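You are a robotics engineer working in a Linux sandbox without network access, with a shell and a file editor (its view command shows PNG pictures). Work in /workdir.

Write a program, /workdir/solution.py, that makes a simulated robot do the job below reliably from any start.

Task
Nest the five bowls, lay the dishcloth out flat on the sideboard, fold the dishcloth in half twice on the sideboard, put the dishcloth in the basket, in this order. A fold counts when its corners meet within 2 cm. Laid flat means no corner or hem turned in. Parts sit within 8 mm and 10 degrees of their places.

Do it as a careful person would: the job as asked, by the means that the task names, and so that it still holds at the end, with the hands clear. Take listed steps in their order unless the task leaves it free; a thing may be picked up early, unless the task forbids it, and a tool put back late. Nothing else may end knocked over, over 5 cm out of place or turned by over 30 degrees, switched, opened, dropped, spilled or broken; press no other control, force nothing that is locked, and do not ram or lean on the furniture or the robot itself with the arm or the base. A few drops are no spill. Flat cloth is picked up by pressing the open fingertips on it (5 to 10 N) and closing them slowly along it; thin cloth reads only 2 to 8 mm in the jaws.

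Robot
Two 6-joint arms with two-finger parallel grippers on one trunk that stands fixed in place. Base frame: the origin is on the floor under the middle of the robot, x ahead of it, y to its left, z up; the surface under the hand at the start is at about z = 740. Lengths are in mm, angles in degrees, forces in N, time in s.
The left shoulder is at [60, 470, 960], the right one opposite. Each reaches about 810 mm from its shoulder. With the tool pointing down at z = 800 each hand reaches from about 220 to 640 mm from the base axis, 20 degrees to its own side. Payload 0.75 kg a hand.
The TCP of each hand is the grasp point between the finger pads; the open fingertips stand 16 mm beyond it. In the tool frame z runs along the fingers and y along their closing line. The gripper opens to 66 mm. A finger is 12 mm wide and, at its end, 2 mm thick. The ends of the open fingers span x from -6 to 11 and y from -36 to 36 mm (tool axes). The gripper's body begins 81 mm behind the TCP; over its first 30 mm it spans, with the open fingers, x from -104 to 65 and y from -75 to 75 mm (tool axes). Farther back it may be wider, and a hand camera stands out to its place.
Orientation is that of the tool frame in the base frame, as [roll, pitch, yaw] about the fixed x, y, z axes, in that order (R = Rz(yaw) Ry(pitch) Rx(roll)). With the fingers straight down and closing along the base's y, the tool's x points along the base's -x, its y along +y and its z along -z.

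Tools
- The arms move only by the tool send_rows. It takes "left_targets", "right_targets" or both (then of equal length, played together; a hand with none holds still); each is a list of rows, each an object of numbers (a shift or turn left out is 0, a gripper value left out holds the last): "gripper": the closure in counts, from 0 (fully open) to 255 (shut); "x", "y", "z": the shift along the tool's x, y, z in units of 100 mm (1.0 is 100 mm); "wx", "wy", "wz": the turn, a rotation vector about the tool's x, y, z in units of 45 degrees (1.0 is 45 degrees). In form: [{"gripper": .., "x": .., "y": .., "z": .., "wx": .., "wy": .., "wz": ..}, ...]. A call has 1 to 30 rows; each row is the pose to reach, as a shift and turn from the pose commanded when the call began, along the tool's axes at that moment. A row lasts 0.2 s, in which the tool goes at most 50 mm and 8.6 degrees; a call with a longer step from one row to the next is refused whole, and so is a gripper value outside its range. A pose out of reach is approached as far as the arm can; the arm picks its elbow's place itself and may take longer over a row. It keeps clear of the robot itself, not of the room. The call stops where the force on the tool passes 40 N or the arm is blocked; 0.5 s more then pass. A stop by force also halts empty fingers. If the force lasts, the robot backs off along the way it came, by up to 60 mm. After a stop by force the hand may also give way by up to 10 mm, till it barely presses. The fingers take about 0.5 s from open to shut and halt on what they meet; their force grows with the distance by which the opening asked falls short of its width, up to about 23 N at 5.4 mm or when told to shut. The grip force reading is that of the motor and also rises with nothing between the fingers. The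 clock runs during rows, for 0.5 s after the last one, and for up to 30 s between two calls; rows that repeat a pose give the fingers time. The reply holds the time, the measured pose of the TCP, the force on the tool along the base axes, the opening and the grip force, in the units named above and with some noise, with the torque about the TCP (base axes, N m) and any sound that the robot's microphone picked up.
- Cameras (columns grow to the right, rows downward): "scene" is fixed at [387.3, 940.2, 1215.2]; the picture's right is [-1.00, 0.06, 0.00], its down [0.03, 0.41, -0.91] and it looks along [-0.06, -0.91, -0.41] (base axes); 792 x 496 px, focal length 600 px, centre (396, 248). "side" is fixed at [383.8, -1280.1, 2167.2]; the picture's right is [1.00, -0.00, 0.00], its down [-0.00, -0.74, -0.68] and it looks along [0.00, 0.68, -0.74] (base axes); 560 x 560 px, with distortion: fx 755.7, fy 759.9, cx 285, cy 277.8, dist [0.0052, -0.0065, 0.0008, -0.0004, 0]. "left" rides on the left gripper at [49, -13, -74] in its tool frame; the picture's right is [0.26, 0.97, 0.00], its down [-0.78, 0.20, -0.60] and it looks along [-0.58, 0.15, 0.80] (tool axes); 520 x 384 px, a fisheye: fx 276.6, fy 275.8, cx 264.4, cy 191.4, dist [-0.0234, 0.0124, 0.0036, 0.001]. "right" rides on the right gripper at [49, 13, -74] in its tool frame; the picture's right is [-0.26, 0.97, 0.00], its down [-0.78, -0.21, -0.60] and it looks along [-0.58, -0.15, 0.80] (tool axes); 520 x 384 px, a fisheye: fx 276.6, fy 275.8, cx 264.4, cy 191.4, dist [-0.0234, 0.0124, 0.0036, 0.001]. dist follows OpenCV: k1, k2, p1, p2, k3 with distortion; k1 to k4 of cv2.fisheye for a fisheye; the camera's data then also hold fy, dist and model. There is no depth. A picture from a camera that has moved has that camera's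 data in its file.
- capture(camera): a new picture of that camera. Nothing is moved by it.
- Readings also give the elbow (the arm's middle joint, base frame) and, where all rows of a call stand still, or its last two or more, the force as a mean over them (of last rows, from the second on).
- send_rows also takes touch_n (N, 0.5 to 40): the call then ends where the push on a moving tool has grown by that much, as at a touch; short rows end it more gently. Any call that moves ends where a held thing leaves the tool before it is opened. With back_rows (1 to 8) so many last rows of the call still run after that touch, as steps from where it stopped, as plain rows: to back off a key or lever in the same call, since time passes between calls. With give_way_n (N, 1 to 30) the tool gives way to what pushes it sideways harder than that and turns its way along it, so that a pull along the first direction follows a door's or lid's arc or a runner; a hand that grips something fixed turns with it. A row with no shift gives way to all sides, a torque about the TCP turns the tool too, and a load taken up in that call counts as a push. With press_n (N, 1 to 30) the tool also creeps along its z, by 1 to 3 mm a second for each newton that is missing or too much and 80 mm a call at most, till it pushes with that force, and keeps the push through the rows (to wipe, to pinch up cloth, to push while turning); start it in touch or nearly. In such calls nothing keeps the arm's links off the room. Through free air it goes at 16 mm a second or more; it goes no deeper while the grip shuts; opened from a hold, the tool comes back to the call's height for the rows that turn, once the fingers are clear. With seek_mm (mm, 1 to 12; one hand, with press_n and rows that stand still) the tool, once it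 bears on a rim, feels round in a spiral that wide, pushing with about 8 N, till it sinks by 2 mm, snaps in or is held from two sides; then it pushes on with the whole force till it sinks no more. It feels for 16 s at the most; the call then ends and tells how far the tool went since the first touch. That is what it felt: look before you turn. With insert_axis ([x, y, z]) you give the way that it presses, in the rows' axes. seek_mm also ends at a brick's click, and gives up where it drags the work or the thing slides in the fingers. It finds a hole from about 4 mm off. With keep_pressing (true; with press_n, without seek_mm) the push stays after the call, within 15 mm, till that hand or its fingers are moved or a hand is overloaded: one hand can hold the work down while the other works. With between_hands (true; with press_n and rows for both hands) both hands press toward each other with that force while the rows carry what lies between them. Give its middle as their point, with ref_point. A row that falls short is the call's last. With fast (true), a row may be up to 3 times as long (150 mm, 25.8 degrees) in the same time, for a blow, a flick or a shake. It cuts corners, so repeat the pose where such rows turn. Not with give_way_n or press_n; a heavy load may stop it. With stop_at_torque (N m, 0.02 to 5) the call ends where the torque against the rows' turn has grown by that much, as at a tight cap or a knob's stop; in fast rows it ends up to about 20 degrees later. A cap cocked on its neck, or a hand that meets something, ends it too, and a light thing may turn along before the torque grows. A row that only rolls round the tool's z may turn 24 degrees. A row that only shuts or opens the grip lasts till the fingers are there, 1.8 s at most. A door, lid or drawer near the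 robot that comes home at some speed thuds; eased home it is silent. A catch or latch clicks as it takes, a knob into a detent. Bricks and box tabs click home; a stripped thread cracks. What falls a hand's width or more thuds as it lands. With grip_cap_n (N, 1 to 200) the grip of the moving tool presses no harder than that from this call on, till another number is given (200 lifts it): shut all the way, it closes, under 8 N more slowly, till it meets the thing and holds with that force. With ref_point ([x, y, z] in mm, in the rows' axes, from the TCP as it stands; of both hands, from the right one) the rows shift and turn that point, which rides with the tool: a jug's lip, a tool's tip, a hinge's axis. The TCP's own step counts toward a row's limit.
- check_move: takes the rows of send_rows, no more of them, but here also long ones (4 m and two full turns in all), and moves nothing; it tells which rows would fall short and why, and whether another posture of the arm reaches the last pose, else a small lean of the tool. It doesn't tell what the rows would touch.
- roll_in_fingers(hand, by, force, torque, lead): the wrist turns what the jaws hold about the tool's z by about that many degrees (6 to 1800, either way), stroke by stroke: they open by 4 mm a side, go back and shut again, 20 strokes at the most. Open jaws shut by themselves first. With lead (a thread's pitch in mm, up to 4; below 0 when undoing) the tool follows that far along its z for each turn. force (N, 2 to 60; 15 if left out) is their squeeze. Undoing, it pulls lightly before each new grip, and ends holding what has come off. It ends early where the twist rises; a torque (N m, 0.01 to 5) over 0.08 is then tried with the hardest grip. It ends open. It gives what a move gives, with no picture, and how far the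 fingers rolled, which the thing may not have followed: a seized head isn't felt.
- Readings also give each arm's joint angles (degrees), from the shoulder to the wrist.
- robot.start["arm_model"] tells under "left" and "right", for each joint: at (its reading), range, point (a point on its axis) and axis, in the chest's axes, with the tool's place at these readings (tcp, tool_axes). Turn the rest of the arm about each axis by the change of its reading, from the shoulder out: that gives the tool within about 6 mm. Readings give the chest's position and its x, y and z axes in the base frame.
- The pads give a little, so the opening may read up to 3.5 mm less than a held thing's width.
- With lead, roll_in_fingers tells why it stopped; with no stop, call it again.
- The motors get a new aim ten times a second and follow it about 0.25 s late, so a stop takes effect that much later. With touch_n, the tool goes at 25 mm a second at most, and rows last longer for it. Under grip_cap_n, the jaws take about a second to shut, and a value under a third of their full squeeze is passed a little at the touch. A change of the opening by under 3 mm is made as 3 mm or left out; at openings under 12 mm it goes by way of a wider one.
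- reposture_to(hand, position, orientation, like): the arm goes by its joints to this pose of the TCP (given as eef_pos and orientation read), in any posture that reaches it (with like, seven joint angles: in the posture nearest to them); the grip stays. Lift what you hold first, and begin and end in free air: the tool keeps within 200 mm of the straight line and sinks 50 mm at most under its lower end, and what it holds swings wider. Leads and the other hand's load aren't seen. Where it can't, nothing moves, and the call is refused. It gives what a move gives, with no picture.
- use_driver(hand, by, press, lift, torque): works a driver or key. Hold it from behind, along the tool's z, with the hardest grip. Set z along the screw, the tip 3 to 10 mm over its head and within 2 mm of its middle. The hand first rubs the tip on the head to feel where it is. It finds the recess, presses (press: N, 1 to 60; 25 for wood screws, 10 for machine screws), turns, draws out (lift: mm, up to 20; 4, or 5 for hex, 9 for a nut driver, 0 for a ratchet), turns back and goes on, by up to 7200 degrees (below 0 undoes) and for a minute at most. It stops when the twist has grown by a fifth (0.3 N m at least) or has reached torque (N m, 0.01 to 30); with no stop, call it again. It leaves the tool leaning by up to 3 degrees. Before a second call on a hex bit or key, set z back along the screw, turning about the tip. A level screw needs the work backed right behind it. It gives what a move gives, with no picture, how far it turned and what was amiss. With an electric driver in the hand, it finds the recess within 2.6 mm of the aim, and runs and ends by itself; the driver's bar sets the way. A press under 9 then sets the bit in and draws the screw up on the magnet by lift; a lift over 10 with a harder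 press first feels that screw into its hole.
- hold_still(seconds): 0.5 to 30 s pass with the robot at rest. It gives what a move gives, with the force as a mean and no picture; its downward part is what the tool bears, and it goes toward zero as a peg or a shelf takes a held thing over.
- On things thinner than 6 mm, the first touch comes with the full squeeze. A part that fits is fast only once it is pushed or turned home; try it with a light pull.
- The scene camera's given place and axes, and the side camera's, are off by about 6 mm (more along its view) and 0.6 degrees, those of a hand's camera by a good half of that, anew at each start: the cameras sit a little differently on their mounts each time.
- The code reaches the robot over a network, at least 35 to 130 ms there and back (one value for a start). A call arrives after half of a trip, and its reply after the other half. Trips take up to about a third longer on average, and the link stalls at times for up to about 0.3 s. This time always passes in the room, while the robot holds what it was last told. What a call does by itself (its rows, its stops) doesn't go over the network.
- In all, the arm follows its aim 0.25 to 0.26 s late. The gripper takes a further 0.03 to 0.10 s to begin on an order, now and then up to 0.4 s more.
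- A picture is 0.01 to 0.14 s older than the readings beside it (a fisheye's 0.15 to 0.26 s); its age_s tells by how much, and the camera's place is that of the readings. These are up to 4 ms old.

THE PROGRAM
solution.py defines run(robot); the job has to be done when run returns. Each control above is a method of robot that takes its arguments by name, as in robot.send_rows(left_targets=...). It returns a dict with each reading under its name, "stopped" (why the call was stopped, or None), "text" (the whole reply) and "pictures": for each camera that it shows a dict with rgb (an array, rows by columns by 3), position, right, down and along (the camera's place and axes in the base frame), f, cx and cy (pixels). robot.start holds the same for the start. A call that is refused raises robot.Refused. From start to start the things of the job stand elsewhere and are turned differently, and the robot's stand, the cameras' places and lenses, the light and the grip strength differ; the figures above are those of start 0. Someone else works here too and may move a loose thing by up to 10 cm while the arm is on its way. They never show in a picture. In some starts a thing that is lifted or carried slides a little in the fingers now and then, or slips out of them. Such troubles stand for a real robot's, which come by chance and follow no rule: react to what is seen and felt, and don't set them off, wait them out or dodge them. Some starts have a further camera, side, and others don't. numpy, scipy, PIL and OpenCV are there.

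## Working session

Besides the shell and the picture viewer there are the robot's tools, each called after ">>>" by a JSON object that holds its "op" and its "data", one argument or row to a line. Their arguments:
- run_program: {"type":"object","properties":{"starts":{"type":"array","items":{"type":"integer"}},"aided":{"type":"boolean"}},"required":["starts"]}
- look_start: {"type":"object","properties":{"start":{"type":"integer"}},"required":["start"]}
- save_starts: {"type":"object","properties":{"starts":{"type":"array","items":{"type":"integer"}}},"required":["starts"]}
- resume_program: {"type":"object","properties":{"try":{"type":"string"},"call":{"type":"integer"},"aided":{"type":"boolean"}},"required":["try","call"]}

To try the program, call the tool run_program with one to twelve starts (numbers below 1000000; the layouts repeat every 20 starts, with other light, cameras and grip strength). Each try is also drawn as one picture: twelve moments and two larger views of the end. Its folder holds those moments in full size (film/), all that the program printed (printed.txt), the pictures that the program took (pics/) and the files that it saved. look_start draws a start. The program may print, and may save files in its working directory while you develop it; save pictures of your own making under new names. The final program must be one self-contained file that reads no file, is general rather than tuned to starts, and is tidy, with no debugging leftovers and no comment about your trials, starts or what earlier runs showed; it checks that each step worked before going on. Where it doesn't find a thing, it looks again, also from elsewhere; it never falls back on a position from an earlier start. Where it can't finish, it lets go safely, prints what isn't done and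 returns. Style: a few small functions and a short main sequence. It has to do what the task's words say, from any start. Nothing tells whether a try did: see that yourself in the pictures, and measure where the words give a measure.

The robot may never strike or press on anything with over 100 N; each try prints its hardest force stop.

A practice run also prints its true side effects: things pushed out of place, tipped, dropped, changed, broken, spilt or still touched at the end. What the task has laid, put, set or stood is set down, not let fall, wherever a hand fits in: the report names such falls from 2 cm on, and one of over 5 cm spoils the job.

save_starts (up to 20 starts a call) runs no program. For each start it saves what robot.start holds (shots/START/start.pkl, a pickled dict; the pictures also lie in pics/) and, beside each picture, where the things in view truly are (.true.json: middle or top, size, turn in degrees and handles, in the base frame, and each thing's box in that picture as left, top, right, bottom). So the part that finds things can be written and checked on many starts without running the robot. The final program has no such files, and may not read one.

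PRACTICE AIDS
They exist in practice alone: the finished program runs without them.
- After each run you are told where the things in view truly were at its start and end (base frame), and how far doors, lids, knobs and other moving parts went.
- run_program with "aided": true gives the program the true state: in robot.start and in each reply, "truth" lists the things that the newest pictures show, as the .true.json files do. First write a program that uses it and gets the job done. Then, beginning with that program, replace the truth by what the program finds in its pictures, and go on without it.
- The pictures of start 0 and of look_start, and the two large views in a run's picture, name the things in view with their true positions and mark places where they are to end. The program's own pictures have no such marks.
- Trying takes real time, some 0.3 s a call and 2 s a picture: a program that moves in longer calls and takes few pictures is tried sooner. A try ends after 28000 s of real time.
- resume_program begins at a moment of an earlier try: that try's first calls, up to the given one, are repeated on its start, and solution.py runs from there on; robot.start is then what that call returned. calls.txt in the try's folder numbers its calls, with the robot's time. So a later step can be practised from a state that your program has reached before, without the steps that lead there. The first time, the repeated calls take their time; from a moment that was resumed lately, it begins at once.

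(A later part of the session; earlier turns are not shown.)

```bash
cd /workdir; cat src/2_ways.py src/3_view.py src/5_cloth_view.py
```

```text
# ---------------------------------------------------------------- ways of the hands

def travel(body, arm, pose, clearance=75.0, **how):
    """Go to a pose by a way on which the fingertips keep a height over the sideboard."""
    start, end = [(at(p, max(p[2] - TOP, clearance)), axes) for p, axes in (arm.goal, pose)]
    route = [start] if start[0][2] > arm.goal[0][2] + 1 else []
    joints = arm.posture(pose)
    if joints is not None and abs(joints - arm.aim)[5] > 80:
        for share in (1 / 3, 2 / 3):
            route.append((between(start, end, share)[0], arm.pose_at(arm.aim + share * (joints - arm.aim))[1]))
    route += [end] if end[0][2] > pose[0][2] + 1 else []
    body.go({arm: route + [pose]}, **how)


def make_way(body, arm, point):
    """Take the other hand off to its own side, if it is near a point that this one is going to."""
    other = body.right if arm is body.left else body.left
    if (other.goal[0][1] - point[1]) * other.side < 230:
        aside = np.clip(point[1] + 300 * other.side, -420, 420)
        travel(body, other, (at((340, aside), 150), pointing()), rest=0)


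def overlook(body, arm, point, distance=230):
    """A view of a point from as nearly straight above as the arm allows."""
    make_way(body, arm, point)
    sight = np.array([-0.33, 0.08 * arm.side, 0.94])
    away = bearing(point - arm.points[0])
    for lean, heading in ((-16, 0), (-8, 0), (0, 0), (10, away), (20, away), (30, away), (40, away)):
        axes = pointing(0, lean, heading)
        pose = point - axes @ (distance * sight + arm.mount[0] - TIP), axes
        if arm.ease(pose) > 8 and body.room(pose) > 15:
            break
    travel(body, arm, pose, rest=2, width=OPEN)
    return body.look(arm)


def carry(body, stations, speed=70, tolerance=None):
    """Take what the hands hold through the stations, each a pose for every hand."""
    for station in stations:
        routes = {arm: [pose] for arm, pose in station.items()}
        for _ in range(3):
            arrived = body.move(routes, speed, rest=int(station is stations[-1]))
            if not all(arm.holding for arm in station):
                raise Mishap("the fingers lost their hold")
            if arrived:
                break
        else:
            raise Mishap("an arm was stopped on its way")
    if tolerance:
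        body.go(routes, tolerance=tolerance)


def let_go(body, arms):
    """Set down whatever these hands hold, open them and raise them clear."""
    holding = [arm for arm in arms if arm.holding]
    if holding:
        body.move({arm: [(at(arm.pose[0], 18), arm.pose[1])] for arm in holding}, speed=60, touch_n=10)
        body.fingers(holding, 12)
    body.move({arm: [(at(arm.pose[0], max(85, arm.pose[0][2] - TOP)), arm.pose[1])] for arm in arms}, speed=70)
    body.fingers(arms, OPEN)


# ---------------------------------------------------------------- pictures

FINGER_CORNER = np.array([9.0, 33.0, 15.0])   # an open finger's corner nearest to the camera
FINGER_HULL = np.array([[10, -1, 16], [-2, -1, 16], [10, 3, 16], [23, 18, -40], [30, 22, -50],
                        [30, -1, -50], [-17, -1, -55], [-12, 0, -80], [10, 30, -75]], float)


class View:
    """A hand camera's picture, with the arm's state when it was taken."""

    def __init__(self, picture, arm):
        self.arm, self.joints, self.width = arm, arm.joints, arm.width
        self.rgb = cv2.GaussianBlur(picture["rgb"].astype(np.float32), (0, 0), 0.7)
        hue, self.saturation, self.value = cv2.split(cv2.cvtColor(self.rgb, cv2.COLOR_RGB2HSV))
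        self.hue = np.where(hue > 300, hue - 360, hue)
        self.focal = np.array([picture["f"], picture["fy"]])
        self.centre = np.array([picture["cx"], picture["cy"]])
        self.bend = np.r_[np.array(picture["dist"])[::-1], 1.0]
        self.place()

    def place(self):
        """Work out the camera's pose from the arm's present calibration."""
        tcp, axes, _ = self.arm.chain(self.joints + self.arm.offset)
        self.tool = tcp, axes
        self.eye, self.axes = tcp + axes @ self.arm.mount[0], axes @ self.arm.mount[1]

    def pixels(self, points):
        local = (points - self.eye) @ self.axes
        angle = np.arctan2(np.linalg.norm(local[..., :2], axis=-1), local[..., 2])[..., None]
        return unit(local[..., :2]) * angle * np.polyval(self.bend, angle ** 2) * self.focal + self.centre

    def sights(self, pixels):
        """Directions of the pixels in the camera's own axes."""
        plane = (pixels - self.centre) / self.focal
        angle = bent = np.linalg.norm(plane, axis=-1, keepdims=True)
        for _ in range(4):
            angle = bent / np.polyval(self.bend, angle ** 2)
        return np.concatenate([unit(plane) * np.sin(angle), np.cos(angle)], axis=-1)

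    def on_level(self, pixels, height=0.0):
        rays = self.sights(pixels) @ self.axes.T
        return self.eye + rays * (TOP + height - self.eye[2]) / np.minimum(rays[..., 2:], -1e-3)

    def tool_pixels(self, points):
        return self.pixels(self.tool[0] + points @ self.tool[1].T)

    def hidden(self):
        """Mask of the picture's border and of what the fingers cover."""
        mask = np.ones(self.value.shape, np.uint8)
        mask[2:-2, 2:-2] = self.value[2:-2, 2:-2] < 12
        share = np.linspace(0, 1, 12)[:, None, None, None]
        for side in (-1, 1):
            hull = (FINGER_HULL + [0, self.width / 2, 0]) * [1, side, 1]
            lines = (hull[:, None] * share + hull * (1 - share)).reshape(-1, 3)
            cv2.fillConvexPoly(mask, cv2.convexHull(self.tool_pixels(lines).astype(np.int32)), 1)
        return grow(mask, 3)

    def coloured(self, low, high, least, most=1.0):
        """Mask of a range of hue and saturation."""
        return ((self.hue >= low) & (self.hue <= high) & (self.saturation >= least)
                & (self.saturation <= most) & (self.value > 20))

    def outline(self, contour, barred):
        """Sub-pixel sights along a contour, off the barred mask, weighted by the edge's sharpness."""
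        along = np.roll(contour, -4, 0) - np.roll(contour, 4, 0)
        keep = ~barred[contour[:, 1], contour[:, 0]] & (np.arange(len(contour)) % 3 == 0)
        points, across = contour[keep], unit(along[keep, ::-1] * [-1.0, 1.0])
        if len(points) < 8:
            return np.zeros((0, 3)), np.zeros(0)
        steps = np.arange(-3, 3.1, 0.25)
        profile = sample(self.rgb, points[:, None] + across[:, None] * steps[:, None])
        slope = np.linalg.norm(profile[:, 4:] - profile[:, :-4], axis=2)
        peak = np.maximum(slope - 0.85 * slope.max(1, keepdims=True), 0) + 1e-9
        shift = peak @ steps[2:-2] / peak.sum(1)
        return self.sights(points + across * shift[:, None]), np.clip(slope.max(1) / 15, 0.1, 1)


def sample(image, pixels):
    pixels = pixels.astype(np.float32)
    return cv2.remap(image, pixels[..., 0], pixels[..., 1], cv2.INTER_LINEAR)


def disc(radius):
    return cv2.getStructuringElement(cv2.MORPH_ELLIPSE, (2 * radius + 1,) * 2)


def grow(mask, radius):
    return cv2.dilate(mask.astype(np.uint8), disc(radius)) > 0


def shrink(mask, radius):
    return cv2.erode(mask.astype(np.uint8), disc(radius)) > 0


def contours(mask, least_area):
    """Outer contours of a mask, the largest first."""
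    found, _ = cv2.findContours(mask.astype(np.uint8), cv2.RETR_EXTERNAL, cv2.CHAIN_APPROX_NONE)
    found = sorted(found, key=cv2.contourArea, reverse=True)
    return [contour[:, 0] for contour in found if cv2.contourArea(contour) >= least_area]


# ---------------------------------------------------------------- seeing the bowls

class Bowl:
    """A bowl of the set: a cone's frustum of known size and colour, and where its foot is."""

    def __init__(self, name, rim, height, foot, colour):
        self.name, self.rim, self.height, self.colour = name, rim, height, colour
        self.flare = (rim - foot) / height
        self.place = None

    def blob(self, view, within):
        """Contour of the largest patch of its colour near its place (anywhere, if that is unknown)."""
        mask = shrink(grow(view.coloured(*self.colour), 1), 1)
        best, best_size = None, 0.0
        for contour in contours(mask, 120):
            middle = view.on_level(contour.mean(0), 0.7 * self.height)
            if self.place is not None and np.linalg.norm((middle - self.place)[:2]) > within:
                continue
            hull = cv2.convexHull(contour)        # bridges the notch that a highlight cuts
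            shape = hull if cv2.contourArea(contour) > 0.8 * cv2.contourArea(hull) else contour
            filled = cv2.fillPoly(np.zeros(mask.shape, np.uint8), [shape], 1)
            size = (cv2.distanceTransform(filled, cv2.DIST_L2, 3).max()
                    * np.linalg.norm(middle - view.eye) / view.focal[0])
            if best_size < size < 1.6 * self.rim and size > (0.25 if within < 99 else 0.62) * self.rim:
                best, best_size = contour, size
        return best

    def barred(self, view, bowls):
        """Mask of where the fingers or a bowl that stands elsewhere may cut its outline."""
        mask = view.hidden()
        for other in bowls:
            if other is not self and np.linalg.norm((other.place - self.place)[:2]) > 25:
                mask |= grow(shrink(view.coloured(*other.colour), 2), 4)
        return mask

    def sightings(self, view, bowls, within):
        """Sights along its outline, and their weights."""
        contour = self.blob(view, within)
        if contour is None:
            return np.zeros((0, 3)), np.zeros(0)
        return view.outline(contour, self.barred(view, bowls))

    def misses(self, view, sights, foot, axes=np.eye(3)):
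        """By how many pixels the sights pass outside its silhouette, with its foot there."""
        eye, rays = (view.eye - foot) @ axes, sights @ view.axes.T @ axes
        drift = rays[:, :2] / np.minimum(rays[:, 2:], -0.02)
        start, pace = eye[:2] - drift * eye[2], np.linalg.norm(drift, axis=1) + 1e-9
        along = (start * drift).sum(1) / pace
        aside = np.sqrt(np.maximum((start ** 2).sum(1) - along ** 2, 0))
        ratio = np.minimum(self.flare / pace, 0.9999)
        height = np.clip((aside * ratio / np.sqrt(1 - ratio ** 2) - along) / pace, 0, self.height)
        point = start + drift * height[:, None]
        gap = np.linalg.norm(point, axis=1) - self.rim + self.flare * (self.height - height)
        distance = np.hypot(np.linalg.norm(point - eye[:2], axis=1), eye[2] - height)
        return gap / np.hypot(1, (unit(point) * drift).sum(1)) / distance * view.focal[0]


def bowl_set():
    """The five bowls, the largest first."""
    return [Bowl("blue", 55.7, 50.3, 46.2, (196, 240, 0.30)),
            Bowl("green", 47.7, 46.4, 37.8, (76, 160, 0.30)),
            Bowl("yellow", 40.2, 42.5, 30.8, (34, 64, 0.68)),
            Bowl("orange", 32.2, 38.6, 22.9, (14, 31, 0.72)),
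            Bowl("red", 24.4, 34.8, 14.8, (-14, 12, 0.63))]


# ---------------------------------------------------------------- calibration

SURVEY = {  # fingertip place, yaw, lean and its heading: varied enough to tell the joints apart
    "right": [((380, -280, 960), 0, 0, 0), ((430, -90, 950), 90, 40, 90), ((380, 30, 975), 60, 25, 80),
              ((335, 20, 970), 20, 38, 80), ((370, 70, 895), 45, 35, 70), ((420, 90, 870), 90, 35, 70),
              ((370, -60, 885), 90, 0, 0), ((430, -30, 850), 0, 20, 0)],
    "left": [((365, 120, 900), -30, 22, -70), ((435, 150, 900), 60, 25, 90), ((405, 170, 925), 20, 22, 90),
             ((470, 260, 935), 0, -15, 0), ((435, 325, 875), -70, 20, -90), ((385, 255, 865), 0, 20, 0),
             ((400, 200, 865), -90, 0, 0), ((370, 250, 980), 0, 0, 0)]}
WOOD = (16, 44, 0.27, 0.68)


def finger_corners(views):
    """Pixels of the two open fingers' corners: the dark shapes that stay put in all the views."""
    steady = np.percentile([view.value for view in views], 75, axis=0).astype(np.float32)
    corners = []
    for side in (-1, 1):
        corner = FINGER_CORNER * [1, side, 1]
        expected, beyond = views[0].tool_pixels(np.array([corner, corner + [1.2, -0.6 * side, 0.6]]))
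        left, top = expected.astype(int) - 40
        window = cv2.resize(steady[top:top + 100, left:left + 80], None, fx=4, fy=4)
        split, _ = cv2.threshold(window.astype(np.uint8), 0, 1, cv2.THRESH_OTSU)
        split = (np.median(window[window <= split]) + np.percentile(window[window > split], 15)) / 2
        contour = contours(window < split, 0)[0]
        ahead = contour @ unit(beyond - expected)
        corners.append((contour[ahead > ahead.max() - 2].mean(0) - 1.5) / 4 + (left, top))
    return np.array(corners)


def board_sightings(view, bowls):
    """Sights along the outline of the bare wood."""
    barred = view.hidden()
    for bowl in bowls:
        barred |= grow(shrink(view.coloured(*bowl.colour), 1), 6)
    found = [view.outline(contour, barred)[0] for contour in contours(shrink(grow(
        view.coloured(*WOOD), 1), 1), 1500)]
    sights = np.vstack(found + [np.zeros((0, 3))])
    rays = sights @ view.axes.T
    points = view.eye + rays * (TOP - view.eye[2]) / np.minimum(rays[:, 2:], -1e-3)
    near = (np.linalg.norm(points - view.eye, axis=1) < 550) & (abs(points[:, 1]) < 420)
    return sights[near], points[near, 0]


def commonest(values, low, high):
    marks = np.arange(low, high)
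    return float(marks[np.argmax([(abs(values - mark) < 3).sum() for mark in marks])])


def adjust(body, bowls, views, nominal, corners, state, within, scales):
    """Fit joint offsets, camera mounts, the bowls' places and the top's edges to all the views."""
    def apply(x):
        for arm, part in zip(body.arms, (x[:12], x[12:24])):
            arm.offset = part[:6]
            arm.mount = (nominal[arm][0] + part[6:9], nominal[arm][1] @ turn(part[9:]))
        for bowl, xy in zip(bowls, x[24:34].reshape(5, 2)):
            bowl.place = at(xy)
        body.front, body.wall = x[34:]
        for view in views:
            view.place()

    def residuals(x):
        apply(x)
        parts = []
        for arm in body.arms:
            view = next(view for view in views if view.arm is arm)
            miss = view.tool_pixels(FINGER_CORNER * [[1, -1, 1], [1, 1, 1]]) - corners[arm]
            parts += [miss.ravel() / 2] * 60
        parts += [bowl.misses(view, sights, bowl.place) * weight for view, bowl, sights, weight in rims]
        for view, edge, sights in edges:
            normal = unit(np.cross([0, 1, 0], at((x[34 + edge], 0)) - view.eye))
            parts.append(0.6 * view.focal[0] * sights @ view.axes.T @ normal)
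        return np.concatenate(parts)

    apply(state)
    rims = [(view, bowl, *bowl.sightings(view, bowls, within)) for view in views for bowl in bowls]
    wood = [(view, *board_sightings(view, bowls)) for view in views]
    depths = np.concatenate([xs for _, _, xs in wood])
    state = np.r_[state[:34], commonest(depths, 200, 320), commonest(depths, 580, 700)]
    edges = [(view, edge, sights[abs(xs - state[34 + edge]) < within / 4])
             for view, sights, xs in wood for edge in (0, 1) if within < 60]
    spread = np.r_[np.tile([3, 2, 2, 6, 3, 5, 5, 5, 5, 0.35, 0.35, 0.35], 2), np.full(12, 40.0)]
    state = fit(residuals, np.r_[np.zeros(24), state[24:]], spread, scales, state)
    apply(state)
    return state


def survey(body, shift):
    """Pictures of the sideboard from both hands in varied postures."""
    views = []
    for arm in (body.right, body.left):
        for place, *angles in SURVEY[arm.name]:
            body.go({arm: [(np.add(place, shift), pointing(*angles))]}, rest=2, width=OPEN)
            arm.sag = arm.sag + 0.3 * (arm.aim - arm.joints)
            views.append(body.look(arm))
        if arm is body.right:
            body.go({arm: [body.park_pose(arm)]})
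    return views


def rough_place(bowl, views):
    """Where most of the views show a bowl; None unless two of them do."""
    blobs = [(view, bowl.blob(view, np.inf)) for view in views]
    seen = [view.on_level(blob.mean(0), 0.7 * bowl.height) for view, blob in blobs if blob is not None]
    return np.median(seen, axis=0)[:2] if len(seen) > 1 else None


def calibrate(body):
    """Look round till all the bowls are seen, and calibrate the arms on them."""
    views = []
    for shift in ((0.0, 0.0, 0.0), (-20.0, -40.0, 20.0)):
        views += survey(body, shift)
        places = [rough_place(bowl, views) for bowl in body.bowls]
        missing = [bowl.name for bowl, place in zip(body.bowls, places) if place is None]
        if not missing:
            break
        body.go({body.left: [body.park_pose(body.left)]})
    else:
        raise Unfinished(f"the {missing[0]} bowl was not found")
    nominal = {arm: arm.mount for arm in body.arms}
    corners = {arm: finger_corners([view for view in views if view.arm is arm]) for arm in body.arms}
    state = np.r_[np.zeros(24), np.ravel(places), 0, 0]
    for within, scales in ((90, np.geomspace(30, 3, 8)), (50, (3, 2, 1.5, 1)), (30, [0.7] * 6)):
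        state = adjust(body, body.bowls, views, nominal, corners, state, within, scales)


# ---------------------------------------------------------------- seeing the cloth and the basket

LENGTH, BREADTH = 360.0, 280.0                # of the cloth
BASKET = np.array([271.0, 221.0, 43.0])       # its rim's length, breadth and height
CHECK = 20.0                                  # side of the cloth's checks; it creases along their borders


def nearest_border(view, point, heading):
    """The border between checks that passes a point most closely, across a heading; None if unclear."""
    along, aside = np.meshgrid(np.arange(-40, 40.0), np.arange(-14, 15.0, 2))
    hidden = view.hidden().astype(np.float32)
    redness = np.log((view.rgb[..., 0] + 5) / (view.rgb[..., 1] + 5))
    best = 0.0
    for slant in np.arange(-0.3, 0.31, 0.06):
        pixels = view.pixels(point + (along + slant * aside)[..., None] * level(heading)
                             + aside[..., None] * level(heading + 90))
        weight = (1 - sample(hidden, pixels)) * np.cos(along * np.pi / 82)
        values = sample(redness, pixels)
        values -= (values * weight).sum(1, keepdims=True) / (weight.sum(1, keepdims=True) + 1e-6)
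        wave = (values * weight * np.exp(1j * np.pi * along / CHECK)).sum()
        clarity = abs(wave) / np.sqrt((values ** 2 * weight).sum() * weight.sum() + 1e-6)
        if clarity > best:
            best, offset = clarity, (np.angle(wave) / np.pi * CHECK) % CHECK - CHECK / 2
    return point + offset * level(heading) if best > 0.4 else None


class Plan:
    """A view laid out on a level over the sideboard, a pixel to the mm, and the cloth in it."""
    LOW, SIZE = np.array([200, -560]), (480, 1000)

    def __init__(self, view, body, height=3.0):
        self.view, self.height = view, height
        xy = np.moveaxis(np.indices(self.SIZE), 0, -1) + self.LOW
        pixels = view.pixels(np.dstack([xy, np.full(self.SIZE, TOP + height)]))
        self.seen = sample((~view.hidden()).astype(np.float32), pixels) > 0.9
        logs = np.log(sample(view.rgb, pixels) + 4)
        self.redness, self.warmth = logs[..., 0] - logs[..., 1], logs[..., 1] - logs[..., 2]
        board = self.seen & (xy[..., 0] > body.front + 3) & (xy[..., 0] < body.wall - 3)
        for bowl_height in (0, 50):
            spots = xy + (view.eye[:2] - xy) * (bowl_height - height) / (view.eye[2] - TOP - height)
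            board &= np.linalg.norm(spots - body.bowls[0].place[:2], axis=-1) > 62
        checks = shrink(board & (self.redness - self.warmth > 0.36), 2)
        self.cloth = np.zeros(self.SIZE, bool)
        if checks.sum() > 500:
            cool = board & (self.warmth < np.median(self.warmth[checks]) + 0.12)
            near = cv2.distanceTransform((~checks).astype(np.uint8), cv2.DIST_L2, 3) < 42
            _, labels = cv2.connectedComponents(grow(shrink(cool & near, 2), 2).astype(np.uint8))
            self.cloth = (np.bincount(labels[checks], minlength=labels.max() + 1) > 200)[labels] & (labels > 0)
        self.points = np.argwhere(self.cloth) + self.LOW

    def probe(self, image, points):
        return sample(image.astype(np.float32), np.atleast_2d(points[..., :2] - self.LOW)[..., ::-1])

    def shows(self, point):
        """Whether all is in view for some way round a point."""
        return self.probe(shrink(self.seen, 8), point[None, None]).item() > 0.5

    def edge(self, point, heading):
        """Where the cloth's red and pink checks end on the way from a point of it toward a heading."""
        along, aside = np.meshgrid(np.arange(0, 220.0), np.arange(-20, 21.0, 2))
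        band = point + along[..., None] * level(heading) + aside[..., None] * level(heading + 90)
        dyed = self.probe(self.cloth & grow(shrink(self.redness - self.warmth > 0.07, 2), 2), band) > 0.5
        return point + (np.percentile((dyed * along).max(1), 75) + 1.5) * level(heading)

    def corner(self, heading):
        """The cloth's outermost point toward a heading."""
        reach = self.points @ level(heading)[:2]
        return at(self.points[reach > reach.max() - 2].mean(0) + 2 * level(heading)[:2], self.height)

    def basket(self):
        """Middle and heading of the basket, whose wicker is yellower than the wood; None if not seen."""
        yellowness = cv2.GaussianBlur(self.warmth - self.redness, (0, 0), 1.5)
        bare = self.seen & ~grow(self.cloth, 4)
        wood, wicker = np.percentile(yellowness[bare & (self.warmth > 0.25)], (15, 90))
        votes = np.clip(3 * (yellowness - wood) / (wicker - wood + 1e-6) - 1.3, -1, 1) * bare
        best, found = 0.3, None
        for heading in range(-20, 21, 2):
            outline = cv2.boxPoints(((150, 170), tuple(BASKET[1::-1]), -heading)) * 16
            stencil = cv2.fillPoly(np.zeros((340, 300), np.float32), [outline.astype(np.int32)], 1, shift=4)
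            scores = cv2.matchTemplate(votes.astype(np.float32), stencil / stencil.sum(), cv2.TM_CCORR)
            if scores.max() > best:
                best = scores.max()
                found = at(self.LOW + np.unravel_index(scores.argmax(), scores.shape) + (170, 150)), heading
        return found


def find_cloth(body):
    """A plan that shows the cloth, from over the middle of the sideboard or else from its ends."""
    for arm, xy in ((body.right, (410, -50)), (body.left, (410, 150)), (body.right, (410, -280))):
        plan = Plan(overlook(body, arm, at(xy), 360), body)
        if len(plan.points) > 5000:
            return plan
    raise Unfinished("the dishcloth was not found")


def see_corner(body, heading, guess):
    """The cloth's corner toward a heading, looked at from over it, and the plan that shows it."""
    for _ in range(4):
        plan = Plan(overlook(body, body.left if heading > 0 else body.right, guess, 260), body)
        corner = (plan if len(plan.points) > 2000 else find_cloth(body)).corner(heading)
        trace("corner", heading, guess[:2].round(), corner[:2].round(), plan.shows(corner), truly(body, corner))
        if plan.shows(corner) and apart(corner, guess) < 70:
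            return corner, plan
        guess = corner
    raise Mishap("a corner of the dishcloth could not be seen")


def check_fold(plan, size):
    """Middle and heading of the folded cloth in a plan, if its outline has the size that it should."""
    if len(plan.points) < 5000:
        raise Mishap("the folded dishcloth is not where it was laid")
    middle, sides, angle = cv2.minAreaRect(plan.points.astype(np.float32))
    trace("OUTLINE", np.round(middle), np.round(sides), round(angle), len(plan.points), truly())
    if abs(np.sort(sides) - size).max() > 30:
        raise Mishap("a fold did not come out even")
    return at(middle), (angle + 45) % 90 - 45


def find_basket(body):
    """Middle and heading of the basket, looked at from over it."""
    point = at((440, -330))
    for other in (at((440, -220)), at((380, -400)), at((500, -330)), point):
        found = Plan(overlook(body, body.right, point - [25, 0, 0], 310), body, BASKET[2]).basket()
        trace("basket", found)
        if found and apart(found[0], point) < 50:
            return found
        point = found[0] if found else other
    raise Unfinished("the basket was not found")
```

```bash
cd /workdir; cat src/4_bowls.py
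```

```text
# ---------------------------------------------------------------- nesting the bowls

BITE = 11.0                                   # how far the fingertips go down a bowl's wall
CARRY = 62.0                                  # height of a carried bowl's foot: over all the rims
NARROWING = np.geomspace(12, 0.8, 10)
WATCH = at((380, -90), 170), pointing(90, 32, 90)     # from here the right hand sees the bowls
NEST_Y = 320.0                                # with the nest this far left, the cloth can be spread


def find_bowl(view, bowl, bowls, within=130):
    """Update the bowl's place from a view; False if it does not show there, standing upright."""
    sights, weights = bowl.sightings(view, bowls, within)
    if len(sights) < 18:
        return False
    height = bowl.place[2] - TOP
    middle = view.on_level(bowl.blob(view, within).mean(0), height + 0.7 * bowl.height)
    best, best_count = None, 0
    for start in (bowl.place, middle):
        xy = fit(lambda xy: bowl.misses(view, sights, at(xy, height)) * weights,
                 start[:2], (60, 60), NARROWING)
        count = (abs(bowl.misses(view, sights, at(xy, height))) < 2.5).sum()
        if count > best_count:
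            best, best_count = xy, count
    span = bowl.rim / np.linalg.norm(middle - view.eye) * view.focal[0]
    if best_count < max(0.45 * len(sights), 0.4 * span):
        return False
    bowl.place = at(best, height)
    return True


def search_bowl(body, bowl):
    """Look for a bowl from over its last place, then from over other parts of the sideboard."""
    bowl.place = at(bowl.place)
    for point in (bowl.place, at((400, 330)), at((520, 300)), at((480, 150)), at((360, 150))):
        view = overlook(body, body.left, point + 25 * UP, 270)
        for other in body.bowls:
            if other is not bowl and other.place[2] == TOP:
                find_bowl(view, other, body.bowls)
        if find_bowl(view, bowl, body.bowls, 250):
            return
    raise Unfinished(f"the {bowl.name} bowl was not found standing upright")


def rim_grip(bowl, foot, side, flip, lean):
    """Pose of the fingers astride the bowl's wall, at the heading that side names."""
    out = level(side)
    down, across = -unit(UP + bowl.flare * out), flip * unit(out - bowl.flare * UP)
    axes = np.column_stack([np.cross(across, down), across, down]) @ turn([0, lean, 0])
    return foot + UP * (bowl.height - BITE) + out * (bowl.rim - 1.3 - bowl.flare * BITE), axes


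def grip_cost(body, bowl, foot, side, flip, lean):
    """How awkward a grip is for the left arm."""
    pose = rim_grip(bowl, foot, side, flip, lean)
    facing = abs(bearing(-pose[1][:, 0]))
    if body.room(pose) < 8 or facing > 125:
        return np.inf
    ease = min(body.left.ease(pose), body.left.ease(shifted(pose, CARRY * UP)))
    return (np.inf if ease < 0 else max(0, 25 - ease) + max(0, 30 - body.room(pose))
            + 0.2 * abs(lean) + 0.02 * facing)


def plan_grip(body, bowl):
    """Choose a grip (side, flip, lean) that suits both the bowl's place and the nest's."""
    def crowding(side):
        finger = bowl.place + level(side) * (bowl.rim + 12)
        gap = min(apart(other.place, finger) - other.rim for other in body.bowls if other is not bowl)
        return 3 * max(0, 22 - gap)

    plans, sides = [], range(0, 360, 15)
    for flip in (-1, 1):
        for lean in (0, -12, 12, -24, 24):
            puts = np.array([grip_cost(body, bowl, body.bowls[0].place, side, flip, lean) for side in sides])
            for side in sides:
                cost = grip_cost(body, bowl, bowl.place, side, flip, lean) + crowding(side)
                plans.append((cost + (puts + swing_cost(np.array(sides) - side)).min(), side, flip, lean))
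    if not np.isfinite(min(plans)[0]):
        raise Unfinished(f"the {bowl.name} bowl is out of reach")
    return min(plans)[1:]


def swing_cost(degrees):
    swing = abs((degrees + 180) % 360 - 180)
    return np.where(swing <= 90, 0.05 * swing, np.inf)


def pick_bowl(body, bowl):
    """Line up over a bowl, take it by its rim and lift it; the grip that holds it."""
    arm = body.left
    for _ in range(5):
        planned, grip = bowl.place, plan_grip(body, bowl)
        lift = UP * (68 + BITE - bowl.height)
        travel(body, arm, shifted(rim_grip(bowl, planned, *grip), lift), width=OPEN, tolerance=2.5, rest=2)
        if not find_bowl(body.look(arm), bowl, body.bowls):
            search_bowl(body, bowl)
        elif apart(bowl.place, planned) < 12:
            break
        trace("MOVED", bowl.name, planned.round(), bowl.place.round())
    else:
        raise Unfinished(f"the {bowl.name} bowl could not be lined up")
    trace("pick", bowl.name, bowl.place.round(1), (bowl.place - planned).round(1), grip)
    pose = rim_grip(bowl, bowl.place, *grip)
    body.fingers([arm], 22)
    body.go({arm: [shifted(pose, 22 * unit(UP + bowl.flare * level(grip[0]))), pose]}, speed=70, tolerance=1.2)
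    body.fingers([arm], 0, rows=4)
    carry(body, [{arm: shifted(pose, CARRY * UP)}], speed=90)
    return grip


def follow_nest(body, view):
    """If a view shows that the nest has been moved, note its new place and return True."""
    base = body.bowls[0]
    before = base.place
    if not find_bowl(view, base, body.bowls) or apart(base.place, before) < 10:
        trace("watch", (base.place - before).round(1))
        base.place = before
        return False
    trace("NEST MOVED", before.round(), base.place.round())
    for bowl in body.bowls[1:]:
        if bowl.place[2] > TOP:
            bowl.place = bowl.place + base.place - before
    return True


def lower_into_nest(body, bowl, grip):
    """Carry the held bowl over the nest, which the other hand's camera watches, and set it in."""
    arm, base, host = body.left, body.bowls[0], body.bowls[body.bowls.index(bowl) - 1]
    for _ in range(4):
        put = min(range(0, 360, 15), key=lambda side: (
            grip_cost(body, bowl, base.place, side, *grip[1:]) + swing_cost(side - grip[0])))
        carry(body, [{arm: rim_grip(bowl, at(base.place, CARRY), put, *grip[1:])}], speed=130, tolerance=2)
        if not follow_nest(body, body.look(body.right)):
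            break
    middle, seat = (host.place + base.place) / 2 + level(put), base.height - bowl.height
    carry(body, [{arm: rim_grip(bowl, at(middle, seat + 26), put, *grip[1:])}], speed=80, tolerance=1.2)
    trace("held", bowl.name, 11)
    body.go({arm: [rim_grip(bowl, at(middle, seat + 11), put, *grip[1:])]}, speed=40)
    body.fingers([arm], 8, rows=3)
    body.go({arm: [shifted(arm.goal, 22 * unit(UP + bowl.flare * level(put)))]}, speed=60, rest=0)


def is_nested(body, bowl):
    """Look whether the bowl sits upright in the middle of the nest."""
    base, before = body.bowls[0], bowl.place
    for distance in (190, 250):
        view = overlook(body, body.left, at(base.place, 50), distance)
        bowl.place = at(base.place, base.height - bowl.height)
        if find_bowl(view, bowl, body.bowls, 60) and apart(bowl.place, base.place) < 9:
            trace("nested", bowl.name, (bowl.place - base.place).round(1))
            return True
        trace("NOT NESTED", bowl.name, (bowl.place - base.place).round(1))
        bowl.place = before
        follow_nest(body, view)
    return False


def nest_bowls(body):
    for bowl in body.bowls[1:]:
        for _ in range(4):
            try:
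                travel(body, body.right, WATCH, rest=0)
                lower_into_nest(body, bowl, pick_bowl(body, bowl))
            except Mishap as why:
                trace("MISHAP", why)
                bowl.place = at(body.left.pose[0])
                let_go(body, [body.left])
            if is_nested(body, bowl):
                break
            search_bowl(body, bowl)
        else:
            raise Unfinished(f"the {bowl.name} bowl could not be nested")


def make_room(body):
    """Push the nest to the left, cradled between the open fingertips, till the cloth has room."""
    arm, base = body.left, body.bowls[0]

    def cradle(foot_y, height):
        return at((base.place[0], foot_y - 44), height), pointing(90, 24, 90)

    for _ in range(3):
        if base.place[1] > NEST_Y - 25:
            return
        travel(body, arm, cradle(base.place[1] - 22, 75), width=OPEN, rest=2)
        if follow_nest(body, body.look(arm)):
            continue
        body.go({arm: [cradle(base.place[1] - 16, 18)]}, speed=70, tolerance=2)
        body.go({arm: [cradle(NEST_Y, 18)]}, speed=40, rest=2)
        body.go({arm: [cradle(NEST_Y - 20, 22), cradle(NEST_Y - 25, 80)]}, speed=70)
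        view = overlook(body, arm, at((base.place[0], NEST_Y), 50), 250)
        for bowl in body.bowls:
            bowl.place = np.array([bowl.place[0], NEST_Y, bowl.place[2]])
        follow_nest(body, view)
    raise Unfinished("the nest could not be pushed aside to make room for the cloth")
```

```bash
cd /workdir; cat dev/row.py; cat dev/st.py; python3 dev/row.py fold1,in:L,spread:L,hang1,turn:N,hover,out:c runs/095_start* 2>&1 | cut -c1-260; cat dev/n22.py
```

```text
import re,glob,sys
keys=sys.argv[1].split(',')
for r in sorted(sum([glob.glob('runs/%s_start*'%b) for b in sys.argv[2:]],[])):
    t=open(r+'/trace.txt').read(); v=re.search(r' V (.*)',t); out=[re.sub(r"'\w+': |[{} ]",'',v[1]) if v else '']
    if 'checkpoint flat' not in t: print(r[5:],'no flat'); continue
    t=t[t.index('checkpoint flat'):]
    for k in keys:
        k,_,w=k.partition(':'); n=0
        if k[-1].isdigit() and not k.startswith('fold'): k,n=k[:-1],int(k[-1])
        ms=re.findall(r'#\d+ (?:checkpoint )?'+k+r' (.*)',t)
        if len(ms)<=n: out.append('-'); continue
        m=ms[n]; g=re.search(r'GAPS \[(.*?), (.*?), .*?\] \[(.*?), (.*?), .*?\] NL \[(.*?), (.*?), .*?\] NR \[(.*?), (.*?), (.*?)\]',m); s=re.search(r'SPREAD (\S+) at \S+ \S+ \S+ (\[\[.*\]\])',m)
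        if w=='t': x=m.split('|')[0].replace(' ','')
        elif g: x={'':'(%s,%s|%s,%s)'%g.groups()[:4],'L':'(%s,%s)'%g.groups()[:2],'R':'(%s,%s)'%g.groups()[2:4],'N':'(%s,%s|NR %s,%s)'%(g.groups()[2:4]+g.groups()[6:8])}[w]
        elif s: x=s[1]+(' '+' '.join('%d,%d'%tuple(c[:2]) for c in eval(s[2])) if w=='c' else '')
        else: x='?'
        out.append(k[:3]+x)
    print(r[5:8],r[-3:],*out)
# st.py run n_scene n_hand starts... : per start a row of the last scene crops and hand pictures
import sys,glob,cv2,numpy as np
run=sys.argv[1]; sel=sys.argv[2].split(','); rows=[]
for s in sys.argv[3:]:
    d='runs/%s_start%s/pics/'%(run,s); L=[]
    for c in sel:
        f=sorted(glob.glob(d+'*_%s.png'%dict(s='scene',l='left',r='right')[c[0]]))[-int(c[1:])]; im=cv2.imread(f)
        im=im[130:370,220:520] if c[0]=='s' else im[0:352,40:480]
        im=cv2.resize(im,(325,260),interpolation=cv2.INTER_CUBIC); im=(255*(im/255.)**0.75).astype(np.uint8)
        cv2.putText(im,s+' '+f.split('/')[-1][:-4],(5,16),0,0.5,(0,255,255),1); L.append(im)
    rows.append(np.hstack(L))
cv2.imwrite('v/a.jpg',np.vstack(rows),[cv2.IMWRITE_JPEG_QUALITY,90])
def vary(robot):
    k=here()
    V.update(high=k//6%2,hang=3,roll=-3,force=8,steps=(33,25,16,8),skew=(7,-3,-13)[k%3],lifts=5+k//3%2,shots=(),deep=20,low=4,lean=45,open=40,back=30)
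    trace('V',dict(high=V['high'],skew=V['skew'],lifts=V['lifts']))
def sweep(body,span):
    left,right=body.arms
    def st(dz=8,ds=0,lean=95,roll=3,dip=48,slope=0,yaw=0,dy=3):
        point=at((350+span,175),352); p,a=corner_hold(point,dip,slope)
        ds+=np.sqrt(span**2+64-dz**2)-span
        return {right:crease_hold(point+[-span-ds,dy,dz],lean,roll),left:(p,turn(yaw*UP)@a)}
    for k in (dict(),dict(dz=-15),dict(),dict(dz=28),dict(),dict(ds=-10),dict(),dict(ds=4),dict(),dict(lean=80),dict(lean=112),dict(),dict(roll=-18),dict(roll=13),dict(),dict(dip=30),dict(dip=70),dict(),dict(slope=20),dict(slope=-15),dict(),dict(yaw=15),dict(yaw=-20),dict()):
        carry(body,[st(**k)],speed=40); body.robot.hold_still(seconds=1.0)
        T=true_corners(); trace('sw',str(k).replace(' ','').replace("'",''),(T[2]-T[1]).round().astype(int).tolist(),(T[3]-T[0]).round().astype(int).tolist(),(T[1]-left.pose[0]).round().astype(int).tolist())
    carry(body,[{a:shifted(p,[0,20,-16]) for a,p in st().items()}],speed=40)
    trace('hang',truly())
```

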